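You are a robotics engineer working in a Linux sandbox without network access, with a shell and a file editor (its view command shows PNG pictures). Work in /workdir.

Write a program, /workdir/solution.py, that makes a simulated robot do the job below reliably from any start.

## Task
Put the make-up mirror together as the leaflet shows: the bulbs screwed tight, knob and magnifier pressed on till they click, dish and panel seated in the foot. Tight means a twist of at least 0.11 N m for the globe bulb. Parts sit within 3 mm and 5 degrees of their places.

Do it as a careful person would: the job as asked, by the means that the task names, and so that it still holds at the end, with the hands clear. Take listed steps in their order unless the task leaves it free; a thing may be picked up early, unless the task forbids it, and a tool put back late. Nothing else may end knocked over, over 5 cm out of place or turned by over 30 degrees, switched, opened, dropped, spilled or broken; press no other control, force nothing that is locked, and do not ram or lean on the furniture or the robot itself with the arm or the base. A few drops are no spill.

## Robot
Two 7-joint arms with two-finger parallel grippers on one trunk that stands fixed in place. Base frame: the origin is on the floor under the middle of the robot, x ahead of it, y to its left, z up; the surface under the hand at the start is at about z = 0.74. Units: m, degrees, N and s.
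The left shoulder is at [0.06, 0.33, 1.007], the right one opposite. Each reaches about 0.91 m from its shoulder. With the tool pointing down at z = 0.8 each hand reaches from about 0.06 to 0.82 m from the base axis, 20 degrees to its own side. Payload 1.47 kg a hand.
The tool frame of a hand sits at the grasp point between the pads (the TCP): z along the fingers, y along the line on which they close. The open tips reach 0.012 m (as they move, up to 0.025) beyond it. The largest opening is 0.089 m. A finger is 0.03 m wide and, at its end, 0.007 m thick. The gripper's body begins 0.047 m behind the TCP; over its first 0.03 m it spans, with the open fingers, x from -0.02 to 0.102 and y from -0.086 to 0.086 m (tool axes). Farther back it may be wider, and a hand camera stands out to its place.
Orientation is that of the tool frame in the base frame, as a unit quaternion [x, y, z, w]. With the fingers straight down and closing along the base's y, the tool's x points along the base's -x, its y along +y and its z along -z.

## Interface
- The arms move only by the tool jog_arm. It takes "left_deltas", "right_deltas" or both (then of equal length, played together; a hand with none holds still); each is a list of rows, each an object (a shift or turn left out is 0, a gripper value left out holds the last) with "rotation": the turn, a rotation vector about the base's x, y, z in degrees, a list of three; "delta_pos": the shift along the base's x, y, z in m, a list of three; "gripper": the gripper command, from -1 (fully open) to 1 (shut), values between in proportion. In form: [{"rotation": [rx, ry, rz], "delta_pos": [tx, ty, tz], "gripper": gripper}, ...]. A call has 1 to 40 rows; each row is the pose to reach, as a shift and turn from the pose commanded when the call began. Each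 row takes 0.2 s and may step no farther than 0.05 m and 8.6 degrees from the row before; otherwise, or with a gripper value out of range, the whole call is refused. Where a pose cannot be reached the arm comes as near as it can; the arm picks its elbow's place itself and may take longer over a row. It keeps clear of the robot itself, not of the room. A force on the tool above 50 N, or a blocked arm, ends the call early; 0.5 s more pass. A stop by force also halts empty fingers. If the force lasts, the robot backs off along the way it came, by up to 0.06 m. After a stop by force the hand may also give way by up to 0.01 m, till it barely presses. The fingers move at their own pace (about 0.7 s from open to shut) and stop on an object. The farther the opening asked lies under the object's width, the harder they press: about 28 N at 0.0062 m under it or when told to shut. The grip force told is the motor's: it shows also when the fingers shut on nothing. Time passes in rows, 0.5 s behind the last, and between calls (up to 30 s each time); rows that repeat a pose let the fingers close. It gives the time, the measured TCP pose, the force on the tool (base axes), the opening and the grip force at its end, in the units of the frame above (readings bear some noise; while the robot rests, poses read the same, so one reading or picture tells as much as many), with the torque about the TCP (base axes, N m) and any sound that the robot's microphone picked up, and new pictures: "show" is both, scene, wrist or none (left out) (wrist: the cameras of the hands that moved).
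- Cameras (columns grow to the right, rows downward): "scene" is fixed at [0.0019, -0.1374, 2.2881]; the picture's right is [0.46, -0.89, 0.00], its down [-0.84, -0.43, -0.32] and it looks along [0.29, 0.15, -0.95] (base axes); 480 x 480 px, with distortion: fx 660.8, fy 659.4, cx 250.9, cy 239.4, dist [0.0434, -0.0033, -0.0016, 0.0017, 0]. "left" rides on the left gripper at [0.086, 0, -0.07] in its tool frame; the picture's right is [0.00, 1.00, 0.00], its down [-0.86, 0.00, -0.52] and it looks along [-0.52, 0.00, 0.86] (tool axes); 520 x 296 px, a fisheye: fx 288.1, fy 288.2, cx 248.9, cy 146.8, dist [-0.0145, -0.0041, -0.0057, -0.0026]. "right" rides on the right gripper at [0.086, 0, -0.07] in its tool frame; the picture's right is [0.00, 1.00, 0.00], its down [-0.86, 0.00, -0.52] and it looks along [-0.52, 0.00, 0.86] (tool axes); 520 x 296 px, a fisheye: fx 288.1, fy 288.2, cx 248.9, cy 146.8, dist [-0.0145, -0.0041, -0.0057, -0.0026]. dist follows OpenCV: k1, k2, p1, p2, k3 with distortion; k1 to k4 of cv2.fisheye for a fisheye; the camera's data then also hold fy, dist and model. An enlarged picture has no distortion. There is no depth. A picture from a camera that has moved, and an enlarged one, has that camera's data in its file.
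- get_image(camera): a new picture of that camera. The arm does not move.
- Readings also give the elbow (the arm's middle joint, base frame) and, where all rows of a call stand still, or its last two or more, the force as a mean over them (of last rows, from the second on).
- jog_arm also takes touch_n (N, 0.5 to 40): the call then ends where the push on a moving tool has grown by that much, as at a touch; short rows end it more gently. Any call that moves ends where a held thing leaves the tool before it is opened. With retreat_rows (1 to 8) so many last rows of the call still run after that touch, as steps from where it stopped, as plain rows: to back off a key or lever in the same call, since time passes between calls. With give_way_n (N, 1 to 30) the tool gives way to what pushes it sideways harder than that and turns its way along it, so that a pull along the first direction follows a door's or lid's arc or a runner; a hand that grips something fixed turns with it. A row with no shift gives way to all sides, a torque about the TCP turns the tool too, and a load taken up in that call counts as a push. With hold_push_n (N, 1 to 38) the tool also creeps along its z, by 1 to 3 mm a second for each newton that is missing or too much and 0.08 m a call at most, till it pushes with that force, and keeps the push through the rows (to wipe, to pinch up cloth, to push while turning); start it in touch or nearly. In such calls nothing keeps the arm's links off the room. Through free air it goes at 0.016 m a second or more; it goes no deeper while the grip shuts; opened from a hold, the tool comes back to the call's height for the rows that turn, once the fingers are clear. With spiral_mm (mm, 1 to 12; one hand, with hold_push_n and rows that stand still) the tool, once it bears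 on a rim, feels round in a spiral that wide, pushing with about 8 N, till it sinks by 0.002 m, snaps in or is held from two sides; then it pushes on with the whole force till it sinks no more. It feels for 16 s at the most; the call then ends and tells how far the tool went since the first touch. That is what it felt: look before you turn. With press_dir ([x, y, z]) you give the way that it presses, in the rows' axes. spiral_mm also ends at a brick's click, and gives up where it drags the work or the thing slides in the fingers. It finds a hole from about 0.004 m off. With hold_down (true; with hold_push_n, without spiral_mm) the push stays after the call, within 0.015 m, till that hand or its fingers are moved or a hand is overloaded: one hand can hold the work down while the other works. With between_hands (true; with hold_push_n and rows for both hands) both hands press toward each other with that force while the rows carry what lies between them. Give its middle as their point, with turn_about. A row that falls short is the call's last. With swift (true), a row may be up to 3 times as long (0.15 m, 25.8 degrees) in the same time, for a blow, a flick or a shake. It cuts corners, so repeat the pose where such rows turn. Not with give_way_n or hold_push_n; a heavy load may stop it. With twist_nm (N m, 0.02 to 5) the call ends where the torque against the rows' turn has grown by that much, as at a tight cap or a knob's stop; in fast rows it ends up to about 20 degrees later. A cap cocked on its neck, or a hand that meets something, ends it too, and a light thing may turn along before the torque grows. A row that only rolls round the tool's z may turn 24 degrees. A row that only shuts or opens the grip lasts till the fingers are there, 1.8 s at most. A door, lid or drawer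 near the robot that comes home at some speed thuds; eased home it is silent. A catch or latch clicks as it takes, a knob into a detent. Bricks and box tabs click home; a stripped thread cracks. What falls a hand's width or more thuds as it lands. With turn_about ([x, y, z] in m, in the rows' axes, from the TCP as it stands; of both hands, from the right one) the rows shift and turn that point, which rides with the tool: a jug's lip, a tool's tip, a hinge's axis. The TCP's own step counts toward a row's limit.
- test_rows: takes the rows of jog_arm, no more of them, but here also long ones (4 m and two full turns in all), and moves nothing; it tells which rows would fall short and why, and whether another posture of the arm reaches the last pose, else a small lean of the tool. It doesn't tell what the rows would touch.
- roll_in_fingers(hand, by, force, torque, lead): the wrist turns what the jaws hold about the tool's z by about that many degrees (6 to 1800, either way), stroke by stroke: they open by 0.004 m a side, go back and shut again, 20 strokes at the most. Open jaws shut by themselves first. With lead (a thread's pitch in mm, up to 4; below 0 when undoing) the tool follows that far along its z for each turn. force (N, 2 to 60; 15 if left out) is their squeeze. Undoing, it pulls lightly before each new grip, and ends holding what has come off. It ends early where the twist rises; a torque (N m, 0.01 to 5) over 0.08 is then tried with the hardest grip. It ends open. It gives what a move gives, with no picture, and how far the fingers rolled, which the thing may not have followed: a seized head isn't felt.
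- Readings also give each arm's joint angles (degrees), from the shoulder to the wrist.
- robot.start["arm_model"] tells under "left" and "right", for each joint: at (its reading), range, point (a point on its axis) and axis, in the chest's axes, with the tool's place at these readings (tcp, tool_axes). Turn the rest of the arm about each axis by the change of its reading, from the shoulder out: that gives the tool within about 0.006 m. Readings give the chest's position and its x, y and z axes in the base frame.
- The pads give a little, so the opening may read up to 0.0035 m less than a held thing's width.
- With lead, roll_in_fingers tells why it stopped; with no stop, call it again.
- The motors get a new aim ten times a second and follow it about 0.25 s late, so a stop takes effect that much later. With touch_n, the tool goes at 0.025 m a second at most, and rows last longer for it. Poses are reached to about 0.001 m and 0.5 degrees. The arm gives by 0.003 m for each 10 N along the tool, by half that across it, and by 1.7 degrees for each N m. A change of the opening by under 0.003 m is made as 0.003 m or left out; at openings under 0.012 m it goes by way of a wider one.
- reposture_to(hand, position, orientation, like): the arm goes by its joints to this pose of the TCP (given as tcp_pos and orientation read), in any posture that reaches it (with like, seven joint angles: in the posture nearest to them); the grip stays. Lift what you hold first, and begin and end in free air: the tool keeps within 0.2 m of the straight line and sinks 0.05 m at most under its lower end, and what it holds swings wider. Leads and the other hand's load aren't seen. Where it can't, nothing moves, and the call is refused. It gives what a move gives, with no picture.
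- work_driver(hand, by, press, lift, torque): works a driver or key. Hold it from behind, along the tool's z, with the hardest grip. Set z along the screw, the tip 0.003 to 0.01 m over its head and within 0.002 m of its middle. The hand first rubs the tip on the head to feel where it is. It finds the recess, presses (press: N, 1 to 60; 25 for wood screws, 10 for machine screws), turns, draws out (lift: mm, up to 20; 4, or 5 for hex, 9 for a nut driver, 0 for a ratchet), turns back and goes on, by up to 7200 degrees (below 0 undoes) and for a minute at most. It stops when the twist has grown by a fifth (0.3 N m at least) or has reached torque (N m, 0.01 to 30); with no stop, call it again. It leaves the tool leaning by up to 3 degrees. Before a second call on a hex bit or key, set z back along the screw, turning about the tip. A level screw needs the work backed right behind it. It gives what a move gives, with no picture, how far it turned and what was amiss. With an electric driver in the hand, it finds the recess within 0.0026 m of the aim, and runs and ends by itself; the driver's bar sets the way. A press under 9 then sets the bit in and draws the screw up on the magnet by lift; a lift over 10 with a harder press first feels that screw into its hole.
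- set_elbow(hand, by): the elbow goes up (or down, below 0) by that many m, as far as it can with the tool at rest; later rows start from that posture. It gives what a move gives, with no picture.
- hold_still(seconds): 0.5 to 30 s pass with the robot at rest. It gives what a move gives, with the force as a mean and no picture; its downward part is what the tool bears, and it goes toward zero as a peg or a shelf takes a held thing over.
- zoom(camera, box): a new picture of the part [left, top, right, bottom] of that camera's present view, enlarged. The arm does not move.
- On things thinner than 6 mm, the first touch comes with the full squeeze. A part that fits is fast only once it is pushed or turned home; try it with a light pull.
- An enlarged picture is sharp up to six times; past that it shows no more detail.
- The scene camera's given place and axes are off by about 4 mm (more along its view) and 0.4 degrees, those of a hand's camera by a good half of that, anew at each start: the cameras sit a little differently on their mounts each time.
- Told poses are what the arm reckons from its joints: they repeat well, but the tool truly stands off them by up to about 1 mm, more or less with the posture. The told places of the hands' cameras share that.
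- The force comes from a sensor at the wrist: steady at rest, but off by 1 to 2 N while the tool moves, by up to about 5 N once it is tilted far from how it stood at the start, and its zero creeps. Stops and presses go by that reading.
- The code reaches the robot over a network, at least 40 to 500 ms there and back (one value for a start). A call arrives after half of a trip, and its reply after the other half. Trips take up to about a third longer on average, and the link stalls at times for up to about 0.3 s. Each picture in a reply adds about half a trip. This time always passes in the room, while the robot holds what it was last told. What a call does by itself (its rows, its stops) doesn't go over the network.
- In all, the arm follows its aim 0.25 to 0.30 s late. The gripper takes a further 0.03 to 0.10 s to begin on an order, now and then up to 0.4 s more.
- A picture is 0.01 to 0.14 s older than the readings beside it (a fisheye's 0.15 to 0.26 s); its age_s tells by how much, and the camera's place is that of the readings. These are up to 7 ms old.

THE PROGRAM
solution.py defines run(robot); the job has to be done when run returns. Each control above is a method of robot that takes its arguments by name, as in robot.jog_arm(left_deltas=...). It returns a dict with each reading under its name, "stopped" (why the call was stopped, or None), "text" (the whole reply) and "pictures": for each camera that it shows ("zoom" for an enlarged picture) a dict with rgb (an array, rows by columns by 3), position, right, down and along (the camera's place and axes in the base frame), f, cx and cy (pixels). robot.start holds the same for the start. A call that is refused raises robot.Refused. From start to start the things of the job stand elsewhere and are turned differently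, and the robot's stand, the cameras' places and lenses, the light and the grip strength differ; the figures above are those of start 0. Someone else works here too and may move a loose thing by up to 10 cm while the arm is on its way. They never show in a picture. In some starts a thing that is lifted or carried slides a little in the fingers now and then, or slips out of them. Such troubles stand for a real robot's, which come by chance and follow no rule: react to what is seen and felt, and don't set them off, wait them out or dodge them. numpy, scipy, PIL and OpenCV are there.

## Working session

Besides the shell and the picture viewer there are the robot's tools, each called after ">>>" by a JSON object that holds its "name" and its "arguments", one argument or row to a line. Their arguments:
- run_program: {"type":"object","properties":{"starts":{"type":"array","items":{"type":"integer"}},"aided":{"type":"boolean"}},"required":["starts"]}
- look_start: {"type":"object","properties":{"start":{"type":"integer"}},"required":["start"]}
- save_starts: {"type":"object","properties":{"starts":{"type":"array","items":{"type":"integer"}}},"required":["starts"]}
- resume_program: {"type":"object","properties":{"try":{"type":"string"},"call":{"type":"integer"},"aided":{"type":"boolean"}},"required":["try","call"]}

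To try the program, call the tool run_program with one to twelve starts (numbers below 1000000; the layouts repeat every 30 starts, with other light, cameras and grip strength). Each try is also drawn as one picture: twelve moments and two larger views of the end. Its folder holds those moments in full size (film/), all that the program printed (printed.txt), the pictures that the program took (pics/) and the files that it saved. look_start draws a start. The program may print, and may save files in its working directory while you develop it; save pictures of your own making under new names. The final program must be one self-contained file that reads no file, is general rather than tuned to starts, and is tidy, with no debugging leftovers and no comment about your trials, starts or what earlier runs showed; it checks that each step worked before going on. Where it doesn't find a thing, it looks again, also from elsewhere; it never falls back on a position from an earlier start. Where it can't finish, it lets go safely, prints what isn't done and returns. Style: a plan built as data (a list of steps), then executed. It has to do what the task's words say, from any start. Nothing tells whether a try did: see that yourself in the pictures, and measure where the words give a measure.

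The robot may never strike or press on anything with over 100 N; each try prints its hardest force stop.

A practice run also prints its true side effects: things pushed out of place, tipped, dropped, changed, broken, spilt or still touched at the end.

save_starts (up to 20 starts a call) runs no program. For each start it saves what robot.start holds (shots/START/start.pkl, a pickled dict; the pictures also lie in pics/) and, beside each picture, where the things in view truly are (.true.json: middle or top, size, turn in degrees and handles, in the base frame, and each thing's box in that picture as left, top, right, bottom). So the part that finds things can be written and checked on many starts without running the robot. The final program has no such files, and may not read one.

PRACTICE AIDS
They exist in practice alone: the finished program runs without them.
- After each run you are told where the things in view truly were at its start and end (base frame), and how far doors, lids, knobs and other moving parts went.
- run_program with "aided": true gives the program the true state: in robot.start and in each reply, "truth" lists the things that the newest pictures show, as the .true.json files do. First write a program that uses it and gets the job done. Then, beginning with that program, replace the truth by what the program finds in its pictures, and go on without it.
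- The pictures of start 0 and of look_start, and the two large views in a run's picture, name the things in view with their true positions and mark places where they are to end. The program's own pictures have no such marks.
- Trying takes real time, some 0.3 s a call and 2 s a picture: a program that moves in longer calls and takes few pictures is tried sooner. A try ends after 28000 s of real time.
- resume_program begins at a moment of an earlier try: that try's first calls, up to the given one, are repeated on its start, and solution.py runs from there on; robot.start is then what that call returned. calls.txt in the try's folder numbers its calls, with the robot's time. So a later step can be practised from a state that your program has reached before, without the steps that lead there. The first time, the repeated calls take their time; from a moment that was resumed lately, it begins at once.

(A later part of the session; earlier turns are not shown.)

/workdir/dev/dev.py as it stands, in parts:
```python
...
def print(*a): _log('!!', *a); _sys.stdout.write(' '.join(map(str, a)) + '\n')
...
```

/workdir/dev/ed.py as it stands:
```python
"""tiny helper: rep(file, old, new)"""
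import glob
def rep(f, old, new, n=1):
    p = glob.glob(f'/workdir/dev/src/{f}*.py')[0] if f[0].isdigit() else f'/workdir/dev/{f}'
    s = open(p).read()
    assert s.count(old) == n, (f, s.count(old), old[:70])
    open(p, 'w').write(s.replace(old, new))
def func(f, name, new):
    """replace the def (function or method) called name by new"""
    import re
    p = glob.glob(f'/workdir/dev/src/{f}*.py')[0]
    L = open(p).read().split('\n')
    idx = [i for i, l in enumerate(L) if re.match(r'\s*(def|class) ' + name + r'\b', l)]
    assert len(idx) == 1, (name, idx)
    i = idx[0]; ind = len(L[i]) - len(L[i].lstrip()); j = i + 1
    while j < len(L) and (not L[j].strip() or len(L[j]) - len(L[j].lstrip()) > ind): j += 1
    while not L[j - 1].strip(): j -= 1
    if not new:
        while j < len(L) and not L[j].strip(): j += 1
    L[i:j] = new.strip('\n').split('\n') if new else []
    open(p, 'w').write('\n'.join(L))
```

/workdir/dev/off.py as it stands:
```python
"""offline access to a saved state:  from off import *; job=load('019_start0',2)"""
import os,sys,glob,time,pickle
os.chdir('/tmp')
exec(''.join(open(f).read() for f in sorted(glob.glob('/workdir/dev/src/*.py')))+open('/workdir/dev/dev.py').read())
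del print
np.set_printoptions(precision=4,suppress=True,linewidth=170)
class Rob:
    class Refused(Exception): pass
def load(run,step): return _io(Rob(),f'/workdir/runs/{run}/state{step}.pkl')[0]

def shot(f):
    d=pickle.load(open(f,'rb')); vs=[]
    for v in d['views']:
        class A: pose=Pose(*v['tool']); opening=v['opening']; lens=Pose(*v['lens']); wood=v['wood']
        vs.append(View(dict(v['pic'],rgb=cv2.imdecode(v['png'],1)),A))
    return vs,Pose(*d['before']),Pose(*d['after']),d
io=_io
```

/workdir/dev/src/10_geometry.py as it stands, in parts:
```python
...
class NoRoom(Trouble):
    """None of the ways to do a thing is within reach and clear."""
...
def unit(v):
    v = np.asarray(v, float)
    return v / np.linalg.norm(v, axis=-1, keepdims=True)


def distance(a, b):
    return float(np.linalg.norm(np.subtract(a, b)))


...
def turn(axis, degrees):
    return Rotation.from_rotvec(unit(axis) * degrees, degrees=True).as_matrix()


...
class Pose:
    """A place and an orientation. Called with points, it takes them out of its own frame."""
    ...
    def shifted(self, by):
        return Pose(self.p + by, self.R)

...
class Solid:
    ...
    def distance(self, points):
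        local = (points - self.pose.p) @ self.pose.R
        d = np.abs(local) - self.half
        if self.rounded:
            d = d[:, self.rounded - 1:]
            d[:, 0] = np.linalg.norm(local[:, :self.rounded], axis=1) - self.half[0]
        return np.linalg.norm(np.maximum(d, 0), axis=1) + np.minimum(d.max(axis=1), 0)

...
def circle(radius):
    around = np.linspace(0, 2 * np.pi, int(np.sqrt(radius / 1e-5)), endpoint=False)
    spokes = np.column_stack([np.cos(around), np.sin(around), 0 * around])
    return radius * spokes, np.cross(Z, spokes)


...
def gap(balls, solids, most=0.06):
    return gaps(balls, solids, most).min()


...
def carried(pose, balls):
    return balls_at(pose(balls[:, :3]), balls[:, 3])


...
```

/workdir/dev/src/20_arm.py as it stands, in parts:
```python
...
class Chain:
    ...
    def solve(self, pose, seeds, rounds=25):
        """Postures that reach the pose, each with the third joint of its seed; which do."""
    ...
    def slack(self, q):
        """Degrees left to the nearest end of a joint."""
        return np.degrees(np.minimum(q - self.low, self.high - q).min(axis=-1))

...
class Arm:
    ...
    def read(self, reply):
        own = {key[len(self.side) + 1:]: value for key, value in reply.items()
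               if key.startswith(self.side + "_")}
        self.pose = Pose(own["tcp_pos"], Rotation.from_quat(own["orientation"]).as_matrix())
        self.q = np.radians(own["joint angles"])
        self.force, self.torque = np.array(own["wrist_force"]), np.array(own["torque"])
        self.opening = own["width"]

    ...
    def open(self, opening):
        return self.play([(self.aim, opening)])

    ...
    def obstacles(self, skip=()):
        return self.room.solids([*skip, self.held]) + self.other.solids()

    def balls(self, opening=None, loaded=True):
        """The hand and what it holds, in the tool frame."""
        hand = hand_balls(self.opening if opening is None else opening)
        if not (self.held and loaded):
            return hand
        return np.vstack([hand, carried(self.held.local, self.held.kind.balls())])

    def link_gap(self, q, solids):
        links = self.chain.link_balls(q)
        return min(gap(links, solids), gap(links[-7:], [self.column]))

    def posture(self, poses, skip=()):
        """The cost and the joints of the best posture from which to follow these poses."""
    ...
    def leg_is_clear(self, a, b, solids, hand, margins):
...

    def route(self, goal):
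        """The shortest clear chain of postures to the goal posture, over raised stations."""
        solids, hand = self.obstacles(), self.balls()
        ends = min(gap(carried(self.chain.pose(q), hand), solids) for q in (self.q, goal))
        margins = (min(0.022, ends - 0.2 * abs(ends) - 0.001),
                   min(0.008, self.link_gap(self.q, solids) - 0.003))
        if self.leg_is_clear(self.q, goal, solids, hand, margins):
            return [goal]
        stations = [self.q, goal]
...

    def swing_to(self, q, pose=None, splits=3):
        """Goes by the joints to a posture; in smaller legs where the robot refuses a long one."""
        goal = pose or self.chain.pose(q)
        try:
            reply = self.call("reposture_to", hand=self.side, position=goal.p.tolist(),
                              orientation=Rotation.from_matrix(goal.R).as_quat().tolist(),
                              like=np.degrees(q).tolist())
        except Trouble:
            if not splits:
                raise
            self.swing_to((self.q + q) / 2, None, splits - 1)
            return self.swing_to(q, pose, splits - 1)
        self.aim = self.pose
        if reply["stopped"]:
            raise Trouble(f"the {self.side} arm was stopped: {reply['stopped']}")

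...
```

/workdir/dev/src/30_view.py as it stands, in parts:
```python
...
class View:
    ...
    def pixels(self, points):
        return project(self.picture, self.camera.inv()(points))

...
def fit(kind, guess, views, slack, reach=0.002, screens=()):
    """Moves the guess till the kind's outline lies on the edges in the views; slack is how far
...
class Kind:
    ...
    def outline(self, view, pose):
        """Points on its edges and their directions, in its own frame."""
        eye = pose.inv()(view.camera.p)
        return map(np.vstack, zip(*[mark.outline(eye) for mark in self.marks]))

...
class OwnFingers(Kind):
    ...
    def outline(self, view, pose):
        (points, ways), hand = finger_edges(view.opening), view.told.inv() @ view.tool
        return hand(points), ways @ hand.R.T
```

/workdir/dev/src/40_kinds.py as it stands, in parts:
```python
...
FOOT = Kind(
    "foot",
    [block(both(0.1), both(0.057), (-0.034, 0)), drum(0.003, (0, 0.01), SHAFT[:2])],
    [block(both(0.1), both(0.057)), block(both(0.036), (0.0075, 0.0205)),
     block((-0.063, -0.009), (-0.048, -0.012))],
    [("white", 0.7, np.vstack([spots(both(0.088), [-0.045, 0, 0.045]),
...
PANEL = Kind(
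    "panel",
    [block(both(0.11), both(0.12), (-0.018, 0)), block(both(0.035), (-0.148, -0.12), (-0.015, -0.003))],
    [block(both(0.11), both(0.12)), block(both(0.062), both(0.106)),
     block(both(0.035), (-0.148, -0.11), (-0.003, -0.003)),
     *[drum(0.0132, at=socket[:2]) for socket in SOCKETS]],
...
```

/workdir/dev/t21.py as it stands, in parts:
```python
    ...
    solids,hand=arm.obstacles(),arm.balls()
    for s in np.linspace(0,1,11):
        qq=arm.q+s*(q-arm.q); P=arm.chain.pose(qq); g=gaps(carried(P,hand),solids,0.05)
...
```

```bash
cd /workdir/dev; python3 - <<'EOF'
from ed import *
s=open('src/20_arm.py').read()
i=s.index('    def route(self, goal):'); j=s.index('    def swing_to(')
s=s[:i]+'''    def stations(self, goal, scatter):
        """Postures beside the direct way to the goal posture: raised ones, drawn back ones and
        so many more that are scattered round each."""
        chance = np.random.default_rng(len(self.failed))
        for between in np.linspace(self.q, goal, 5):
            pose = self.chain.pose(between)
            home = unit((self.chain.points[0] + 0.25 * X - pose.p) * [1, 1, 0])
            for by in (0.05 * Z, 0.12 * Z, 0.22 * Z, -0.07 * pose.z, 0.06 * Z + 0.1 * home,
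                       0.15 * Z + 0.18 * home, 0.1 * Z - 0.1 * X,
                       *chance.uniform([-0.25, -0.2, 0], [0.05, 0.2, 0.22], (scatter, 3))):
                q, solved = self.chain.solve(pose.shifted(by), [between])
                if solved[0] and self.chain.slack(q[0]) > 4:
                    yield q[0]

    def route(self, goal):
        """The shortest clear chain of postures to the goal posture."""
        solids, hand = self.obstacles(), self.balls()
        ends = min(gap(carried(self.chain.pose(q), hand), solids) for q in (self.q, goal))
        margins = (min(0.022, ends - 0.2 * abs(ends) - 0.001),
                   min(0.008, self.link_gap(self.q, solids) - 0.003))

        def is_clear(a, b):
            return self.leg_is_clear(a, b, solids, hand, margins)

        if is_clear(self.q, goal):
            return [goal]
        for scatter in (0, 10, 35):
            stations = [self.q, goal, *[q for q in self.stations(goal, scatter) if is_clear(q, q)]]
            queue, reached = [(0.0, 0.0, [0])], set()
            while queue:
                _, length, way = heapq.heappop(queue)
                here = stations[way[-1]]
                if way[-1] in reached or len(way) > 1 and not is_clear(stations[way[-2]], here):
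                    continue
                if way[-1] == 1:
                    return [stations[i] for i in way[1:]]
                reached.add(way[-1])
                for i in set(range(len(stations))) - reached:
                    longer = length + 0.4 + distance(here, stations[i])
                    heapq.heappush(queue, (longer + distance(stations[i], goal), longer, way + [i]))
        raise NoRoom(f"there is no clear way for the {self.side} arm")

'''+s[j:]
open('src/20_arm.py','w').write(s)
EOF
sed -i 's/^    for s in np.linspace(0,1,11):/    for s in []:/' t21.py; python3 t21.py
```

```text
029_start7 1.4811078809055993 [  29.   34.    0.   88.    0.   58. -121.] [  71.   42.    0.   89. -103.   76.   72.] [ 0.5978 -0.0317  0.8578] [0.4819 0.2413 0.9753] [-0.0047  0.866   0.5   ]
[array([ 0.5891, -0.1196,  0.9831]), array([0.4006, 0.1449, 1.0285]), array([0.4819, 0.2413, 0.9753])]
0.6308934688568115
029_start14 1.4180753039059288 [  27.   34.   -0.   87.   -0.   59. -138.] [  72.   37.    0.   97. -103.   77.   75.] [ 0.6097 -0.0495  0.8637] [0.4715 0.2165 0.9763] [0.0028 0.866  0.5   ]
[array([ 0.5915, -0.1379,  0.9876]), array([0.3902, 0.12  , 1.0295]), array([0.4715, 0.2165, 0.9763])]
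0.6667733192443848
```

```bash
cd /workdir/dev; for s in 3 18 16; do d=../runs/029_start$s; echo == $s; grep -n 'does not go into its place' $d/log.txt | head -1 | cut -d: -f1 | while read n; do sed -n "$((n-16)),$((n+22))p" $d/log.txt | cut -c1-210; done; done
```

```text
== 3
   .124 168s r jog [0.6064 -0.2571 0.8376] w0.0520 F [-0.1 -0.4 0.1] Tz0.01 j7 -103 
  measure  #126 dish [0.6070 -0.2564 0.8303] d [0.5 0.6 -1.2] rot [-1.1 -0.0 -0.8] m [0.64 0.56 0.63 0.63 0.59 0.59] seen [0.91]
   .127 171s r rep [0.5035 0.0587 0.9392] w0.0520 F [0.2 -0.2 0.0] Tz-0.00 [39 25 3 88 -2 67 -120] 
   .128 173s r rep [0.5490 0.1600 0.8337] w0.0520 F [0.1 0.1 0.4] Tz0.02 [44 56 3 55 -3 70 -132] 
  look  #130 foot [0.5782 0.1232 0.7740] d [0.0 -1.0 -0.0] rot [-0.0 0.0 -0.0] m [0.47 0.94] seen [0.48]
  measure  #131 dish [0.5482 0.1585 0.8232] d [0.2 -1.7 3.8] rot [1.8 5.3 1.4] m [0.49 0.61 0.61 0.61 0.49 0.50] seen [0.82]
   .132 175s r jog [0.5491 0.1600 0.8154] w0.0520 F [0.3 0.2 0.6] Tz0.03 j7 -132 
   .133 176s r jog [0.5471 0.1603 0.8116] w0.0520 F [0.6 -0.6 1.7] Tz0.01 j7 -132 
   .134 178s r jog [0.5466 0.1603 0.8115] w0.0520 F [-0.2 -0.5 0.8] Tz0.02 j7 -132 {'touch_n': 4} STOP
   .135 180s r jog [0.5467 0.1604 0.8114] w0.0520 F [-2.9 -3.3 7.4] Tz0.03 j7 -131 {'hold_push_n': 8}
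   .136 196s r jog [0.5412 0.1558 0.8066] w0.0520 F [8.8 0.5 8.3] Tz-0.28 j7 -132 {'hold_push_n': 9, 'spiral_mm': 4} the right tool went since the first touch: [-0.0054, -0.0045, -0.005]
   .137 197s r jog [0.5415 0.1559 0.8064] w0.0520 F [4.7 -0.8 7.5] Tz-0.16 j7 -132 
   .138 198s r jog [0.5416 0.1559 0.8063] w0.0520 F [3.5 -0.6 6.9] Tz-0.10 j7 -132 
   .139 199s r jog [0.5417 0.1559 0.8063] w0.0520 F [1.3 -1.9 6.9] Tz-0.05 j7 -132 
   .140 200s r jog [0.5417 0.1558 0.8064] w0.0520 F [1.8 -0.5 5.0] Tz-0.05 j7 -132 
  insert dish lead 0.006 short 3.3 lateral [-6.6 -4.1 0.0] calls 9
!! seat the dish: the dish does not go into its place
   .142 202s r jog [0.5469 0.1599 0.8290] w0.0520 F [-0.4 -0.1 0.1] Tz0.01 j7 -131 
  measure  #144 dish [0.5456 0.1592 0.8189] d [0.1 0.4 -0.0] rot [0.4 0.1 0.3] m [0.64 0.65 0.64 0.64 0.65 0.65] seen [0.91]
   .145 208s r rep [0.5487 0.1588 0.8378] w0.0520 F [-0.2 0.0 0.0] Tz0.03 [44 62 -1 42 4 81 42] 
  look  #147 foot [0.5723 0.1209 0.7740] d [-5.8 -2.3 0.0] rot [0.0 0.0 0.9] m [0.90 0.90] seen [0.76]
!! seat the dish: the foot lies otherwise than it did
  measure  #149 dish [0.5486 0.1593 0.8270] d [0.0 -0.0 -0.3] rot [-1.0 -0.1 -1.0] m [0.71 0.67 0.62 0.71 0.67 0.68] seen [0.91]
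   .150 212s r rep [0.5415 0.1561 0.8377] w0.0520 F [0.0 -0.1 0.3] Tz0.02 [45 58 -1 50 4 76 42] 
  look  #152 foot [0.5724 0.1213 0.7740] d [0.1 0.4 0.0] rot [0.0 -0.0 0.1] m [0.80 0.80] seen [0.78]
  measure  #153 dish [0.5416 0.1569 0.8266] d [-0.0 -0.2 0.3] rot [-0.3 0.2 0.0] m [0.67 0.64 0.69 0.67 0.67 0.64] seen [0.91]
   .154 214s r jog [0.5421 0.1557 0.8131] w0.0520 F [-0.7 -0.1 3.8] Tz-0.01 j7 42 
   .155 216s r jog [0.5428 0.1565 0.8111] w0.0520 F [0.1 0.5 1.2] Tz-0.00 j7 42 {'touch_n': 4} STOP
   .156 218s r jog [0.5431 0.1565 0.8110] w0.0520 F [-1.9 -0.1 8.3] Tz0.08 j7 42 {'hold_push_n': 8}
   .157 222s r jog [0.5431 0.1562 0.8049] w0.0520 F [-0.3 0.1 1.5] Tz0.03 j7 42 {'hold_push_n': 9, 'spiral_mm': 4} the right tool went since the first touch: [0.0001, -0.0002, -0.0062] stopped in row 3 (right h
   .158 223s r jog [0.5432 0.1565 0.8049] w0.0520 F [-2.8 -2.1 4.7] Tz0.14 j7 42 
   .159 224s r jog [0.5430 0.1563 0.8049] w0.0520 F [0.0 0.0 4.3] Tz0.02 j7 42 
   .160 224s r jog [0.5431 0.1565 0.8048] w0.0520 F [-2.2 -1.7 6.5] Tz0.12 j7 42 
   .161 225s r jog [0.5430 0.1563 0.8049] w0.0520 F [-0.8 0.3 5.5] Tz0.04 j7 42 
  insert dish lead 0.006 short 1.9 lateral [1.4 0.5 0.0] calls 8
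   .162 227s r jog [0.5428 0.1561 0.8047] w0.0607 F [-0.1 -0.2 0.6] Tz0.02 j7 42 
   .163 228s r jog [0.5412 0.1553 0.8334] w0.0607 F [-0.3 -0.3 0.0] Tz0.03 j7 42 
  look  #165 foot [0.5722 0.1206 0.7740] d [-0.3 -0.7 -0.0] rot [-0.0 0.0 0.2] m [0.73 0.74] seen [0.72]
  confirm  #166 dish [0.5416 0.1561 0.7920] d [0.0 0.0 0.0] rot [0.0 0.0 0.0] m [0.66 0.66] seen [0.86]
== 18
   .105 147s r jog [0.5924 -0.3501 0.8053] w0.0480 F [0.2 0.3 -0.3] Tz-0.00 j7 -30 
   .106 151s r jog [0.5917 -0.3495 0.7747] w0.0480 F [0.2 -0.1 0.1] Tz-0.01 j7 -30 {'touch_n': 5}
   .107 152s r jog [0.5922 -0.3496 0.7750] w0.0340 F [0.3 0.4 0.0] Tz0.00 j7 -30 
   .108 154s r jog [0.5923 -0.3498 0.7951] w0.0340 F [0.3 0.7 -0.4] Tz0.00 j7 -30 
   .109 155s r jog [0.5913 -0.3491 0.8395] w0.0340 F [0.3 0.6 -0.4] Tz-0.00 j7 -30 
  measure  #111 dish [0.5911 -0.3485 0.8281] d [0.1 -0.8 0.0] rot [0.6 -0.5 1.0] m [0.64 0.56 0.65 0.64 0.64 0.56] seen [0.91]
   .112 158s r rep [0.5741 0.0324 0.8910] w0.0340 F [0.5 0.4 -0.6] Tz-0.00 [36 35 -0 82 0 64 -40] 
   .113 159s r rep [0.5025 0.1519 0.8377] w0.0340 F [0.6 -0.3 0.4] Tz0.00 [46 43 1 76 -2 60 -43] 
  look  #115 foot [0.5302 0.1147 0.7740] d [-1.4 -1.5 -0.0] rot [-0.0 0.0 0.2] m [0.93 0.93] seen [0.49]
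  measure  #116 dish [0.5012 0.1527 0.8269] d [0.3 0.0 -0.1] rot [1.1 0.2 1.5] m [0.65 0.67 0.66 0.67 0.66 0.62] seen [0.90]
   .117 162s r jog [0.5011 0.1505 0.8129] w0.0340 F [0.1 0.5 -0.4] Tz-0.00 j7 -44 
   .118 163s r jog [0.5003 0.1491 0.8134] w0.0340 F [0.2 0.5 -0.5] Tz-0.00 j7 -44 
   .119 164s r jog [0.5003 0.1496 0.8116] w0.0340 F [0.1 0.4 0.1] Tz-0.00 j7 -44 {'touch_n': 4} STOP
   .120 166s r jog [0.5007 0.1510 0.8107] w0.0340 F [-0.9 -0.8 7.3] Tz0.03 j7 -43 {'hold_push_n': 8}
   .121 181s r jog [0.5057 0.1542 0.8111] w0.0340 F [1.3 0.9 4.0] Tz-0.03 j7 -44 {'hold_push_n': 9, 'spiral_mm': 4} the right tool went since the first touch: [0.0049, 0.0034, 0.0003]
  insert dish lead 0.006 short 8.2 lateral [5.1 4.2 0.0] calls 5
!! seat the dish: the dish does not go into its place
   .123 183s r jog [0.5005 0.1516 0.8341] w0.0340 F [0.1 0.3 -0.4] Tz-0.01 j7 -42 
  measure  #125 dish [0.4999 0.1518 0.8234] d [0.3 -0.3 -0.5] rot [-0.2 -0.6 -0.3] m [0.67 0.69 0.67 0.42 0.68 0.60] seen [0.90]
   .126 189s r rep [0.4990 0.1512 0.8376] w0.0340 F [0.5 0.2 -0.4] Tz0.00 [48 44 -2 74 2 63 134] 
  look  #128 foot [0.5323 0.1171 0.7740] d [2.1 2.4 0.0] rot [0.0 -0.0 -0.5] m [0.92 0.92] seen [0.57]
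  measure  #129 dish [0.4995 0.1513 0.8265] d [-0.8 0.2 0.5] rot [-1.4 -0.8 -1.7] m [0.62 0.59 0.61 0.63 0.62 0.60] seen [0.91]
   .130 192s r jog [0.5017 0.1532 0.8127] w0.0340 F [0.1 0.1 -0.9] Tz-0.00 j7 137 
   .131 193s r jog [0.5014 0.1534 0.8105] w0.0340 F [-0.7 -0.1 -0.4] Tz-0.02 j7 137 {'touch_n': 4} STOP
   .132 195s r jog [0.5016 0.1534 0.8104] w0.0340 F [-3.8 -4.0 7.4] Tz-0.14 j7 137 {'hold_push_n': 8}
   .133 198s r jog [0.5008 0.1521 0.8031] w0.0340 F [0.2 1.1 0.7] Tz-0.01 j7 138 {'hold_push_n': 9, 'spiral_mm': 4} the right tool went since the first touch: [-0.0009, -0.0013, -0.0071] stopped in row 3 (right
  insert dish lead 0.006 short 0.2 lateral [-0.6 -1.3 0.0] calls 4
   .134 199s r jog [0.5008 0.1520 0.8029] w0.0428 F [0.1 0.7 0.0] Tz-0.00 j7 138 
   .135 200s r jog [0.4994 0.1516 0.8376] w0.0428 F [0.1 0.3 -0.3] Tz0.00 j7 134 
  look  #137 foot [0.5322 0.1169 0.7740] d [-0.1 -0.2 0.0] rot [0.0 0.0 0.3] m [0.95 0.95] seen [0.64]
  confirm  #138 dish [0.5022 0.1529 0.7920] d [0.0 0.0 0.0] rot [0.0 0.0 0.0] m [0.81 0.81] seen [0.87]
== step 5 seat the panel at call 138 201s real 205
   .139 204s r rep [0.3297 -0.2501 1.0799] w0.0428 F [0.1 0.4 -0.5] Tz0.00 [-7 -40 16 132 10 88 139] 
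   .140 207s l rep [0.4993 0.3733 0.9864] w0.0704 F [0.3 0.4 0.1] Tz0.01 [-36 8 28 104 5 85 -170] 
  look  #142 panel [0.5154 0.3625 0.7880] d [0.1 1.8 -0.0] rot [-0.0 0.0 -0.1] m [0.96 0.96] seen [0.90]
   .143 210s l jog [0.4984 0.3741 0.9856] w0.0536 F [0.1 0.3 0.0] Tz-0.00 j7 -170 
   .144 213s l rep [0.5411 0.5076 0.8942] w0.0536 F [0.7 -0.5 0.2] Tz0.01 [-41 35 2 90 42 92 -47] 
  measure  #146 panel [0.5137 0.3651 0.7880] d [-1.7 2.7 -0.0] rot [0.0 -0.0 -0.1] m [0.63 0.62] seen [0.84]
   .147 216s l jog [0.5398 0.4929 0.8118] w0.0536 F [0.3 -0.6 0.4] Tz0.00 j7 -53 
== 16
   .59 89s r jog [0.3210 -0.2310 0.7727] w0.0388 F [-0.3 -0.1 0.0] Tz0.00 j7 -158 {'touch_n': 5}
   .60 90s r jog [0.3210 -0.2309 0.7729] w0.0248 F [-0.1 0.2 0.0] Tz0.01 j7 -159 
   .61 92s r jog [0.3212 -0.2306 0.7940] w0.0248 F [-0.2 -0.3 -0.5] Tz0.01 j7 -159 
   .62 93s r jog [0.3201 -0.2311 0.8381] w0.0248 F [-0.1 -0.1 -0.4] Tz0.01 j7 -158 
  measure  #64 knob [0.3200 -0.2308 0.8262] d [0.3 0.1 0.0] rot [0.00 0.00 1.00] m [0.99 0.99 0.99 0.32 0.99 0.99] seen [0.77]
   .65 97s r rep [0.4957 0.0479 0.8398] w0.0248 F [-0.5 0.1 -0.6] Tz-0.00 [38 28 3 101 -2 51 -169] 
  look  #67 foot [0.5257 0.0846 0.7740] d [1.0 0.6 -0.0] rot [-0.0 -0.0 0.2] m [0.60 0.90] seen [0.51]
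  measure  #68 knob [0.4950 0.0477 0.8279] d [0.1 0.0 0.1] rot [0.00 0.00 1.00] m [0.95 0.95 0.95 0.35 0.95 0.95] seen [0.77]
   .69 101s r jog [0.4969 0.0491 0.8175] w0.0248 F [0.1 0.0 -0.6] Tz0.00 j7 -168 
   .70 101s r jog [0.4973 0.0481 0.8169] w0.0248 F [-0.1 0.0 -0.4] Tz-0.00 j7 -169 
   .71 103s r jog [0.4973 0.0484 0.8131] w0.0248 F [0.0 0.4 -0.3] Tz-0.00 j7 -168 {'touch_n': 4} STOP
   .72 106s r jog [0.4980 0.0490 0.8130] w0.0248 F [-1.9 -1.8 7.3] Tz-0.01 j7 -168 {'hold_push_n': 8}
   .73 122s r jog [0.4941 0.0492 0.8103] w0.0248 F [1.5 0.7 5.7] Tz0.00 j7 -166 {'hold_push_n': 9, 'spiral_mm': 4} the right tool went since the first touch: [-0.0042, 0.0001, -0.0029]
   .74 123s r jog [0.4941 0.0492 0.8103] w0.0248 F [0.4 0.2 5.0] Tz0.00 j7 -166 
   .75 124s r jog [0.4942 0.0492 0.8103] w0.0248 F [-0.5 -0.2 4.3] Tz0.00 j7 -166 
  insert knob lead 0.008 short 5.3 lateral [-2.5 0.8 0.0] calls 7
!! put the knob on its shaft: the knob does not go into its place
   .77 127s r jog [0.4942 0.0461 0.8357] w0.0248 F [0.0 -0.1 -0.1] Tz0.01 j7 -168 
  measure  #79 knob [0.4938 0.0462 0.8269] d [-0.4 0.1 -3.1] rot [0.02 0.01 1.00] m [0.95 0.95 0.95 0.33 0.95 0.95] seen [0.73]
   .80 130s r rep [0.4965 0.0479 0.8368] w0.0248 F [0.4 0.0 0.0] Tz-0.00 [40 28 2 102 -2 49 -138] 
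  look  #82 foot [0.5264 0.0852 0.7740] d [0.7 0.5 0.0] rot [0.0 -0.0 -0.0] m [0.85 0.85] seen [0.74]
  measure  #83 knob [0.4963 0.0484 0.8280] d [0.2 -0.2 -0.2] rot [0.00 0.00 1.00] m [0.90 0.90 0.90 0.41 0.86 0.90] seen [0.74]
   .84 132s r jog [0.4972 0.0491 0.8135] w0.0248 F [-0.1 0.2 -0.2] Tz0.01 j7 -138 
   .85 134s r jog [0.4970 0.0489 0.8101] w0.0248 F [0.4 0.2 0.1] Tz0.01 j7 -138 {'touch_n': 4} STOP
   .86 136s r jog [0.4977 0.0496 0.8103] w0.0248 F [-2.4 -1.4 8.9] Tz0.01 j7 -138 {'hold_push_n': 8}
   .87 143s r jog [0.4945 0.0470 0.8036] w0.0248 F [-0.5 0.0 1.2] Tz-0.00 j7 -137 {'hold_push_n': 9, 'spiral_mm': 4} the right tool went since the first touch: [-0.0032, -0.0026, -0.0066] stopped in row 3 (righ
  insert knob lead 0.008 short 1.9 lateral [-2.5 -1.7 0.0] calls 4
   .88 144s r jog [0.4946 0.0470 0.8035] w0.0340 F [-0.3 0.1 -0.4] Tz0.01 j7 -137 
   .89 145s r jog [0.4962 0.0484 0.8367] w0.0340 F [-0.1 -0.3 -0.3] Tz0.01 j7 -138 
  look  #91 foot [0.5262 0.0849 0.7740] d [-0.3 -0.3 0.0] rot [-0.0 -0.0 -0.1] m [0.89 0.89] seen [0.80]
  confirm  #92 knob [0.4965 0.0485 0.7950] d [0.0 0.0 0.0] rot [-0.00 -0.00 1.00] m [0.76 0.76] seen [1.00]
== step 3 press the knob till it clicks at call 92 146s real 166
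   .93 148s r jog [0.4966 0.0484 0.8369] w0.0000 F [0.1 -0.1 -0.2] Tz0.01 j7 -138 
   .94 153s r rep [0.4965 0.0485 0.8489] w0.0000 F [0.2 0.1 -0.6] Tz-0.00 [42 28 -1 100 0 53 40] 
   .95 153s r jog [0.4970 0.0494 0.8239] w0.0000 F [0.8 0.5 0.1] Tz0.01 j7 40 
   .96 154s r jog [0.4963 0.0476 0.8242] w0.0000 F [0.1 0.3 -0.1] Tz0.00 j7 40 
   .97 156s r jog [0.4965 0.0482 0.8196] w0.0000 F [0.0 0.0 0.5] Tz0.00 j7 40 {'touch_n': 3} STOP
   .98 159s r jog [0.4983 0.0491 0.8193] w0.0000 F [-3.0 -4.4 17.6] Tz0.00 j7 40 {'hold_push_n': 18}
   .99 161s r jog [0.4981 0.0491 0.8182] w0.0000 F [-6.6 -6.0 24.6] Tz0.02 j7 40 {'hold_push_n': 25} heard: snap
```

```bash
cd /workdir/dev; for s in 16 17; do d=../runs/029_start$s; echo == $s; sed -n '/== step 5/,/== step 6/p' $d/log.txt | sed -n '/rate aim_camera/,$p' | grep -v 'r rep\|rate aim' | cut -c1-230; done; grep -h 'insert panel' ../runs/02[789]*/log.txt
```

```text
== 16
  measure  #159 foot [0.5276 0.0845 0.7742] d [3.1 -0.1 0.2] rot [-0.0 -0.0 0.1] m [0.61 0.71] seen [0.76]
  measure  #159 panel [0.5284 0.0847 0.9448] d [-1.1 0.2 -0.7] rot [0.4 -0.1 -0.1] m [0.73 0.78] seen [0.64]
   .160 253s l jog [0.5411 0.1853 0.9704] w0.0180 F [-2.4 -0.3 -7.7] Tz-0.07 j7 -142 
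  measure  #162 panel [0.5322 0.0844 0.9301] d [0.0 -0.2 -0.5] rot [-0.3 -0.0 0.0] m [0.87 0.87] seen [0.64]
   .163 255s l jog [0.5420 0.1857 0.9674] w0.0180 F [-2.7 -0.4 -7.9] Tz-0.07 j7 -142 
   .164 256s l jog [0.5410 0.1856 0.9673] w0.0180 F [-2.4 -0.5 -7.7] Tz-0.07 j7 -142 
   .165 258s l jog [0.5414 0.1856 0.9639] w0.0180 F [-2.4 -0.9 -6.6] Tz-0.06 j7 -142 {'touch_n': 6} STOP
   .166 261s l jog [0.5417 0.1859 0.9637] w0.0180 F [-3.1 2.1 2.8] Tz-0.21 j7 -142 {'hold_push_n': 8}
   .167 278s l jog [0.5414 0.1891 0.9626] w0.0180 F [-4.4 -1.0 1.4] Tz-0.42 j7 -143 {'hold_push_n': 9, 'spiral_mm': 4} the left tool went since the first touch: [-0.0003, 0.0033, -0.0011]
   .168 279s l jog [0.5421 0.1897 0.9636] w0.0180 F [-2.5 -1.5 -4.5] Tz-0.07 j7 -144 
  insert panel lead 0.026 short 27.3 lateral [8.2 3.7 0.0] calls 6
!! seat the panel: the panel does not go into its slot
   .170 281s l jog [0.5367 0.1854 0.9857] w0.0180 F [-2.3 -0.8 -7.6] Tz-0.07 j7 -140 
   .171 282s l rep [0.5415 0.1852 0.9869] w0.0180 F [-2.4 -0.1 -8.1] Tz-0.06 [-27 23 15 118 77 93 -140] 
  measure  #178 foot [0.5269 0.0846 0.7741] d [-0.7 0.1 -0.1] rot [0.0 -0.0 -0.0] m [0.69 0.62] seen [0.76]
  measure  #178 panel [0.5325 0.0853 0.9457] d [-0.6 0.5 -0.2] rot [0.3 0.0 -0.4] m [0.75 0.77] seen [0.63]
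   .179 293s l jog [0.5408 0.1854 0.9704] w0.0180 F [-2.1 -0.4 -7.8] Tz-0.06 j7 -142 
  measure  #181 panel [0.5319 0.0850 0.9296] d [0.0 -0.2 -0.1] rot [-0.2 -0.0 -0.0] m [0.88 0.88] seen [0.62]
   .182 296s l jog [0.5401 0.1842 0.9675] w0.0180 F [-2.5 -0.3 -7.6] Tz-0.07 j7 -142 
   .183 296s l jog [0.5411 0.1861 0.9660] w0.0180 F [-2.3 -0.5 -7.6] Tz-0.06 j7 -142 
   .184 298s l jog [0.5414 0.1862 0.9634] w0.0180 F [-2.4 -0.9 -6.5] Tz-0.05 j7 -142 {'touch_n': 6} STOP
   .185 302s l jog [0.5418 0.1862 0.9631] w0.0180 F [-3.3 2.0 2.8] Tz-0.18 j7 -143 {'hold_push_n': 8}
   .186 318s l jog [0.5406 0.1833 0.9627] w0.0180 F [-1.1 -0.4 -1.1] Tz0.23 j7 -145 {'hold_push_n': 9, 'spiral_mm': 4} the left tool went since the first touch: [-0.0011, -0.0031, -0.0002]
   .187 319s l jog [0.5398 0.1828 0.9633] w0.0180 F [-1.5 -0.7 -4.6] Tz0.08 j7 -144 
  insert panel lead 0.026 short 27.5 lateral [6.3 -3.2 0.0] calls 6
!! seat the panel: the panel does not go into its slot
   .189 321s l jog [0.5420 0.1864 0.9868] w0.0180 F [-2.2 -0.5 -8.2] Tz-0.07 j7 -140 
   .190 322s l rep [0.5411 0.1848 0.9868] w0.0180 F [-2.3 -0.5 -7.8] Tz-0.06 [-27 23 15 118 77 93 -140] 
  measure  #197 foot [0.5251 0.0854 0.7755] d [-1.9 0.8 1.4] rot [0.0 -0.0 -0.1] m [0.94 0.94] seen [0.71]
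  measure  #197 panel [0.5340 0.0856 0.9463] d [1.7 1.2 0.7] rot [0.8 -0.2 0.3] m [0.87 0.87] seen [0.58]
   .198 336s l jog [0.5374 0.1854 0.9707] w0.0180 F [-2.4 -0.9 -7.5] Tz-0.06 j7 -142 
   .199 337s l jog [0.5374 0.1854 0.9708] w0.0180 F [-2.6 -0.6 -7.6] Tz-0.06 j7 -142 
  measure  #201 panel [0.5302 0.0856 0.9313] d [0.0 0.0 -0.4] rot [0.0 0.0 0.0] m [0.89 0.89] seen [0.59]
   .202 339s l jog [0.5384 0.1858 0.9664] w0.0180 F [-2.4 -0.5 -7.8] Tz-0.07 j7 -142 
   .203 340s l jog [0.5377 0.1841 0.9676] w0.0180 F [-2.6 -0.5 -7.8] Tz-0.06 j7 -142 
   .204 344s l jog [0.5382 0.1847 0.9355] w0.0180 F [-2.4 -0.4 -2.6] Tz-0.00 j7 -145 {'touch_n': 6}
  insert panel lead 0.026 short -1.4 lateral [0.1 -0.5 0.0] calls 3
   .205 346s l jog [0.5382 0.1847 0.9356] w0.0376 F [-2.3 -0.4 -3.1] Tz-0.06 j7 -145 
   .206 348s l jog [0.5369 0.2447 0.9330] w0.0376 F [-2.5 -0.7 -3.5] Tz-0.07 j7 -145 
== step 6 steady the mirror at call 206 348s real 381
== 17
  measure  #166 foot [0.5546 0.1251 0.7770] d [-1.2 1.6 3.0] rot [-0.0 0.0 0.2] m [0.64 0.76] seen [0.72]
  measure  #166 panel [0.5593 0.1206 0.9447] d [-1.6 -3.1 -1.6] rot [0.3 -0.3 0.2] m [0.68 0.69] seen [0.64]
   .167 260s l jog [0.5701 0.2290 0.9736] w0.0180 F [0.9 -4.1 -4.0] Tz-0.01 j7 -138 
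  measure  #169 panel [0.5590 0.1261 0.9314] d [0.0 0.7 -0.6] rot [0.1 -0.0 0.0] m [0.83 0.83] seen [0.63]
   .170 262s l jog [0.5703 0.2279 0.9706] w0.0180 F [1.2 -4.4 -3.5] Tz-0.02 j7 -138 
   .171 264s l jog [0.5708 0.2285 0.9631] w0.0180 F [0.5 -2.8 -1.9] Tz-0.07 j7 -138 {'touch_n': 6} STOP
   .172 268s l jog [0.5713 0.2303 0.9619] w0.0180 F [-0.7 0.7 4.5] Tz-0.23 j7 -138 {'hold_push_n': 8}
   .173 268s l jog [0.5698 0.2291 0.9607] w0.0180 F [1.3 -4.2 -3.9] Tz0.03 j7 -139 
   .174 269s l jog [0.5701 0.2302 0.9599] w0.0180 F [1.0 -4.7 -4.2] Tz-0.01 j7 -139 
   .175 270s l jog [0.5691 0.2303 0.9574] w0.0180 F [1.4 -4.9 -4.2] Tz0.10 j7 -139 
   .176 271s l jog [0.5695 0.2301 0.9568] w0.0180 F [1.0 -4.5 -3.8] Tz0.04 j7 -139 
   .177 272s l jog [0.5696 0.2301 0.9556] w0.0180 F [0.9 -4.5 -4.0] Tz0.04 j7 -139 
   .178 273s l jog [0.5699 0.2301 0.9534] w0.0180 F [1.0 -4.3 -3.9] Tz0.01 j7 -140 
   .179 274s l jog [0.5698 0.2298 0.9522] w0.0180 F [0.8 -4.3 -3.8] Tz-0.01 j7 -140 
   .180 274s l jog [0.5691 0.2299 0.9511] w0.0180 F [1.5 -4.6 -4.2] Tz0.12 j7 -140 
   .181 275s l jog [0.5694 0.2300 0.9502] w0.0180 F [1.4 -4.5 -3.9] Tz0.08 j7 -140 
   .182 276s l jog [0.5693 0.2299 0.9481] w0.0180 F [0.8 -4.4 -3.4] Tz0.04 j7 -140 
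  insert panel lead 0.026 short 8.0 lateral [-0.3 1.4 0.0] calls 13
!! seat the panel: the panel does not go into its slot
   .184 279s l jog [0.5695 0.2240 0.9864] w0.0180 F [0.9 -4.2 -3.8] Tz0.00 j7 -136 
   .185 280s l rep [0.5705 0.2288 0.9905] w0.0180 F [0.8 -4.1 -3.8] Tz-0.01 [-30 30 15 107 73 97 -136] 
  measure  #192 foot [0.5558 0.1250 0.7758] d [1.2 -0.1 -1.2] rot [-0.0 -0.0 -0.1] m [0.92 0.92] seen [0.68]
  measure  #192 panel [0.5614 0.1251 0.9482] d [2.0 -0.4 -0.2] rot [0.5 -0.1 -0.5] m [0.88 0.88] seen [0.59]
   .193 294s l jog [0.5681 0.2288 0.9730] w0.0180 F [0.9 -4.1 -3.5] Tz-0.02 j7 -138 
   .194 295s l jog [0.5694 0.2290 0.9728] w0.0180 F [0.7 -4.2 -4.0] Tz-0.01 j7 -138 
  measure  #196 panel [0.5621 0.1252 0.9317] d [-0.0 0.5 -0.4] rot [0.0 0.0 -0.0] m [0.86 0.86] seen [0.58]
   .197 297s l jog [0.5682 0.2281 0.9685] w0.0180 F [1.0 -3.9 -3.8] Tz-0.01 j7 -139 
   .198 298s l jog [0.5696 0.2289 0.9696] w0.0180 F [0.8 -3.9 -3.8] Tz-0.02 j7 -138 
   .199 302s l jog [0.5691 0.2286 0.9369] w0.0180 F [0.8 -4.2 -1.8] Tz0.02 j7 -142 {'touch_n': 6}
  insert panel lead 0.026 short -2.0 lateral [0.5 0.0 0.0] calls 3
   .200 303s l jog [0.5692 0.2286 0.9362] w0.0374 F [0.8 -4.0 0.7] Tz-0.01 j7 -142 
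   .201 305s l jog [0.5679 0.2893 0.9358] w0.0374 F [0.9 -4.1 0.8] Tz-0.01 j7 -140 
== step 6 steady the mirror at call 201 305s real 297
  insert panel lead 0.026 short -2.1 lateral [0.5 0.2 0.0] calls 5
  insert panel lead 0.026 short -1.9 lateral [0.7 0.0 0.0] calls 3
  insert panel lead 0.026 short -1.6 lateral [0.0 0.1 0.0] calls 5
  insert panel lead 0.026 short -1.3 lateral [1.2 0.0 0.0] calls 7
  insert panel lead 0.026 short -0.7 lateral [0.8 0.2 0.0] calls 3
  insert panel lead 0.026 short -1.4 lateral [-0.3 -0.4 0.0] calls 6
  insert panel lead 0.026 short -1.5 lateral [0.1 0.0 0.0] calls 3
  insert panel lead 0.026 short -1.1 lateral [0.3 -0.3 0.0] calls 3
  insert panel lead 0.026 short -0.6 lateral [0.8 -0.3 0.0] calls 4
  insert panel lead 0.026 short -0.4 lateral [0.6 -0.7 0.0] calls 3
  insert panel lead 0.026 short -0.9 lateral [-0.0 -0.3 0.0] calls 3
  insert panel lead 0.026 short 27.3 lateral [8.2 3.7 0.0] calls 6
  insert panel lead 0.026 short 27.5 lateral [6.3 -3.2 0.0] calls 6
  insert panel lead 0.026 short -1.4 lateral [0.1 -0.5 0.0] calls 3
  insert panel lead 0.026 short 8.0 lateral [-0.3 1.4 0.0] calls 13
  insert panel lead 0.026 short -2.0 lateral [0.5 0.0 0.0] calls 3
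  insert panel lead 0.026 short -2.1 lateral [0.2 -0.1 0.0] calls 3
  insert panel lead 0.026 short -1.1 lateral [0.7 0.1 0.0] calls 3
  insert panel lead 0.026 short -0.7 lateral [-0.1 -0.8 0.0] calls 3
  insert panel lead 0.026 short -2.2 lateral [0.6 0.2 0.0] calls 2
```

```bash
cd /workdir/dev; sed -n '/== step 5/,/== step 6/p' ../runs/029_start16/log.txt | grep 'r rep' | cut -c1-150; sed -n '/== step 5/,/== step 6/p' ../runs/029_start17/log.txt | grep 'r rep' | cut -c1-150; cat > t22.py <<'EOF'
from off import *
for run,calls in (('029_start16',(159,178,197)),('029_start17',(166,192)),('029_start7',(177,))):
    job=load(run,5)
    for c in calls:
        for name,kind,slack in (('foot',FOOT,[.004,.004,0.0001,0,0,2]),('panel',PANEL,[.01,.01,.004,3,3,5])):
            vs,b,a,d=shot(f'/workdir/runs/{run}/p{c:04d}_measure_{name}.pkl')
            if name=='foot': a=Pose([*a.p[:2],.774],a.R)
            for v in vs:
                f=fit(kind,a,[v],slack,0.004)
                print(run,c,name,'cam',v.camera.p.round(3),v.camera.z.round(2),'age',v.picture.get('age_s'),'->',f.pose.p,f'{f.match:.2f}')
EOF
python3 t22.py
```

```text
   .131 203s r rep [0.3307 -0.2500 1.0804] w0.0428 F [-0.1 -0.2 -0.5] Tz0.02 [-7 -40 16 131 10 88 140] 
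   .154 246s r rep [0.3816 0.0464 0.9581] w0.0428 F [-1.3 0.3 -1.9] Tz0.00 [40 -10 11 140 -22 23 -107] 
   .157 251s r rep [0.3981 -0.0376 0.9170] w0.0428 F [-2.2 2.0 -5.7] Tz0.01 [46 -13 4 160 -145 42 -142] 
   .172 286s r rep [0.3855 0.0456 0.9582] w0.0428 F [-1.1 0.2 -2.5] Tz-0.01 [52 -9 -2 140 -25 23 -105] 
   .175 289s r rep [0.3750 -0.0361 0.9396] w0.0428 F [-0.3 0.2 -3.2] Tz0.02 [56 -16 1 148 -66 42 -141] 
   .176 291s r rep [0.3813 -0.0169 0.9137] w0.0428 F [-1.2 1.8 -5.7] Tz0.00 [57 -8 4 158 -126 55 -153] 
   .191 325s r rep [0.3809 0.0687 0.9584] w0.0428 F [0.0 -0.3 -1.5] Tz0.01 [56 2 5 122 -36 51 -121] 
   .194 330s r rep [0.3698 -0.1117 0.9765] w0.0428 F [-0.1 0.1 -1.1] Tz0.00 [29 -18 1 134 10 64 5] 
   .195 334s r rep [0.4654 -0.0592 0.9468] w0.0428 F [-1.5 1.4 -4.3] Tz0.01 [16 -1 3 131 58 53 146] 
   .138 206s r rep [0.3300 -0.2496 1.0800] w0.0428 F [0.4 -0.3 -0.9] Tz0.00 [-4 -40 14 131 9 88 -39] 
   .161 252s r rep [0.4135 0.0858 0.9576] w0.0428 F [-0.1 -0.4 0.0] Tz-0.00 [32 0 19 129 -25 25 -105] 
   .164 257s r rep [0.4282 0.0018 0.9163] w0.0428 F [-0.1 -0.5 0.1] Tz-0.01 [30 -4 20 150 -144 43 -142] 
   .186 283s r rep [0.4124 0.0869 0.9606] w0.0428 F [0.1 -0.3 -0.3] Tz0.00 [32 -0 20 129 -25 26 -104] 
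   .189 288s r rep [0.4559 0.0028 1.0470] w0.0428 F [0.4 -0.3 -0.6] Tz-0.00 [22 -4 14 113 14 57 27] 
   .190 291s r rep [0.4918 -0.0187 0.9490] w0.0428 F [0.2 -1.0 -0.2] Tz-0.01 [15 5 8 123 58 50 149] 
029_start16 159 foot cam [0.275 0.037 0.987] [ 0.83  0.15 -0.53] age 0.212 -> [0.5278 0.0854 0.7742] 0.76
029_start16 159 foot cam [ 0.378 -0.124  0.984] [ 0.48  0.7  -0.53] age 0.24 -> [0.5236 0.0846 0.7739] 0.70
029_start16 159 panel cam [0.275 0.037 0.987] [ 0.83  0.15 -0.53] age 0.212 -> [0.5297 0.0853 0.9456] 0.89
029_start16 159 panel cam [ 0.378 -0.124  0.984] [ 0.48  0.7  -0.53] age 0.24 -> [0.5286 0.0851 0.944 ] 0.89
029_start16 178 foot cam [0.279 0.036 0.986] [ 0.83  0.16 -0.53] age 0.212 -> [0.5275 0.0855 0.7742] 0.77
029_start16 178 foot cam [ 0.347 -0.095  0.984] [ 0.59  0.61 -0.53] age 0.231 -> [0.5235 0.0846 0.7739] 0.78
029_start16 178 panel cam [0.279 0.036 0.986] [ 0.83  0.16 -0.53] age 0.212 -> [0.5333 0.0858 0.9471] 0.88
029_start16 178 panel cam [ 0.347 -0.095  0.984] [ 0.59  0.61 -0.53] age 0.231 -> [0.5325 0.0854 0.9455] 0.91
029_start16 197 foot cam [0.278 0.038 0.987] [ 0.83  0.16 -0.53] age 0.239 -> [0.5267 0.0859 0.7742] 0.76
029_start16 197 foot cam [ 0.386 -0.127  0.985] [ 0.48  0.7  -0.53] age 0.226 -> [0.5258 0.086  0.7742] 0.83
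029_start16 197 panel cam [0.278 0.038 0.987] [ 0.83  0.16 -0.53] age 0.239 -> [0.5338 0.086  0.9466] 0.85
029_start16 197 panel cam [ 0.386 -0.127  0.985] [ 0.48  0.7  -0.53] age 0.226 -> [0.534  0.0856 0.9462] 0.88
029_start17 166 foot cam [0.305 0.078 0.985] [ 0.84  0.15 -0.53] age 0.248 -> [0.5584 0.1251 0.7742] 0.78
029_start17 166 foot cam [ 0.408 -0.085  0.983] [ 0.48  0.7  -0.53] age 0.251 -> [0.5543 0.1272 0.774 ] 0.72
029_start17 166 panel cam [0.305 0.078 0.985] [ 0.84  0.15 -0.53] age 0.248 -> [0.5621 0.1204 0.9445] 0.88
029_start17 166 panel cam [ 0.408 -0.085  0.983] [ 0.48  0.7  -0.53] age 0.251 -> [0.5605 0.1221 0.9437] 0.88
029_start17 192 foot cam [0.304 0.079 0.988] [ 0.84  0.15 -0.53] age 0.235 -> [0.558  0.1253 0.7742] 0.79
029_start17 192 foot cam [ 0.411 -0.086  0.987] [ 0.48  0.7  -0.53] age 0.239 -> [0.5566 0.1261 0.7741] 0.79
029_start17 192 panel cam [0.304 0.079 0.988] [ 0.84  0.15 -0.53] age 0.235 -> [0.5616 0.1252 0.9481] 0.87
029_start17 192 panel cam [ 0.411 -0.086  0.987] [ 0.48  0.7  -0.53] age 0.239 -> [0.5622 0.1262 0.9477] 0.87
029_start7 177 foot cam [0.298 0.11  0.984] [ 0.83  0.15 -0.53] age 0.244 -> [0.5497 0.1555 0.7742] 0.79
029_start7 177 foot cam [ 0.402 -0.055  0.981] [ 0.49  0.7  -0.53] age 0.24 -> [0.5476 0.1565 0.7739] 0.86
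029_start7 177 panel cam [0.298 0.11  0.984] [ 0.83  0.15 -0.53] age 0.244 -> [0.5536 0.1528 0.9455] 0.92
029_start7 177 panel cam [ 0.402 -0.055  0.981] [ 0.49  0.7  -0.53] age 0.24 -> [0.5534 0.1538 0.9445] 0.90
```

```bash
cd /workdir/dev; cat > t23.py <<'EOF'
from off import *
out=[]
vs,b,a,d=shot(f'/workdir/runs/029_start7/p0177_measure_foot.pkl')
print(b.p,a.p)
a=Pose([0.5474,0.1556,.774],turn(Z,-90))
for v in vs:
    k=2; im=cv2.resize((255*(v.rgb[...,::-1]/255)**.7).astype(np.uint8),None,fx=k,fy=k,interpolation=cv2.INTER_CUBIC)
    P,T=FOOT.outline(v,a)
    for p in (v.pixels(a(P))+.5)*k-.5: cv2.circle(im,(int(p[0]*16),int(p[1]*16)),20,(0,255,0),-1,cv2.LINE_AA,4)
    px=v.pixels(a(P))*k; lo=np.maximum(px.min(0)-30,0).astype(int); hi=(px.max(0)+[30,130]).astype(int)
    out.append(im[lo[1]:hi[1],lo[0]:hi[0]]); print(im.shape)
w=max(o.shape[1] for o in out)
cv2.imwrite('/workdir/dev/m.png',np.vstack([np.pad(o,((0,0),(0,w-o.shape[1]),(0,0))) for o in out]))
EOF
python3 t23.py
```

```text
[0.5478 0.1547 0.774 ] [0.5472 0.1553 0.7755]
(1040, 1040, 3)
(1040, 1040, 3)
```

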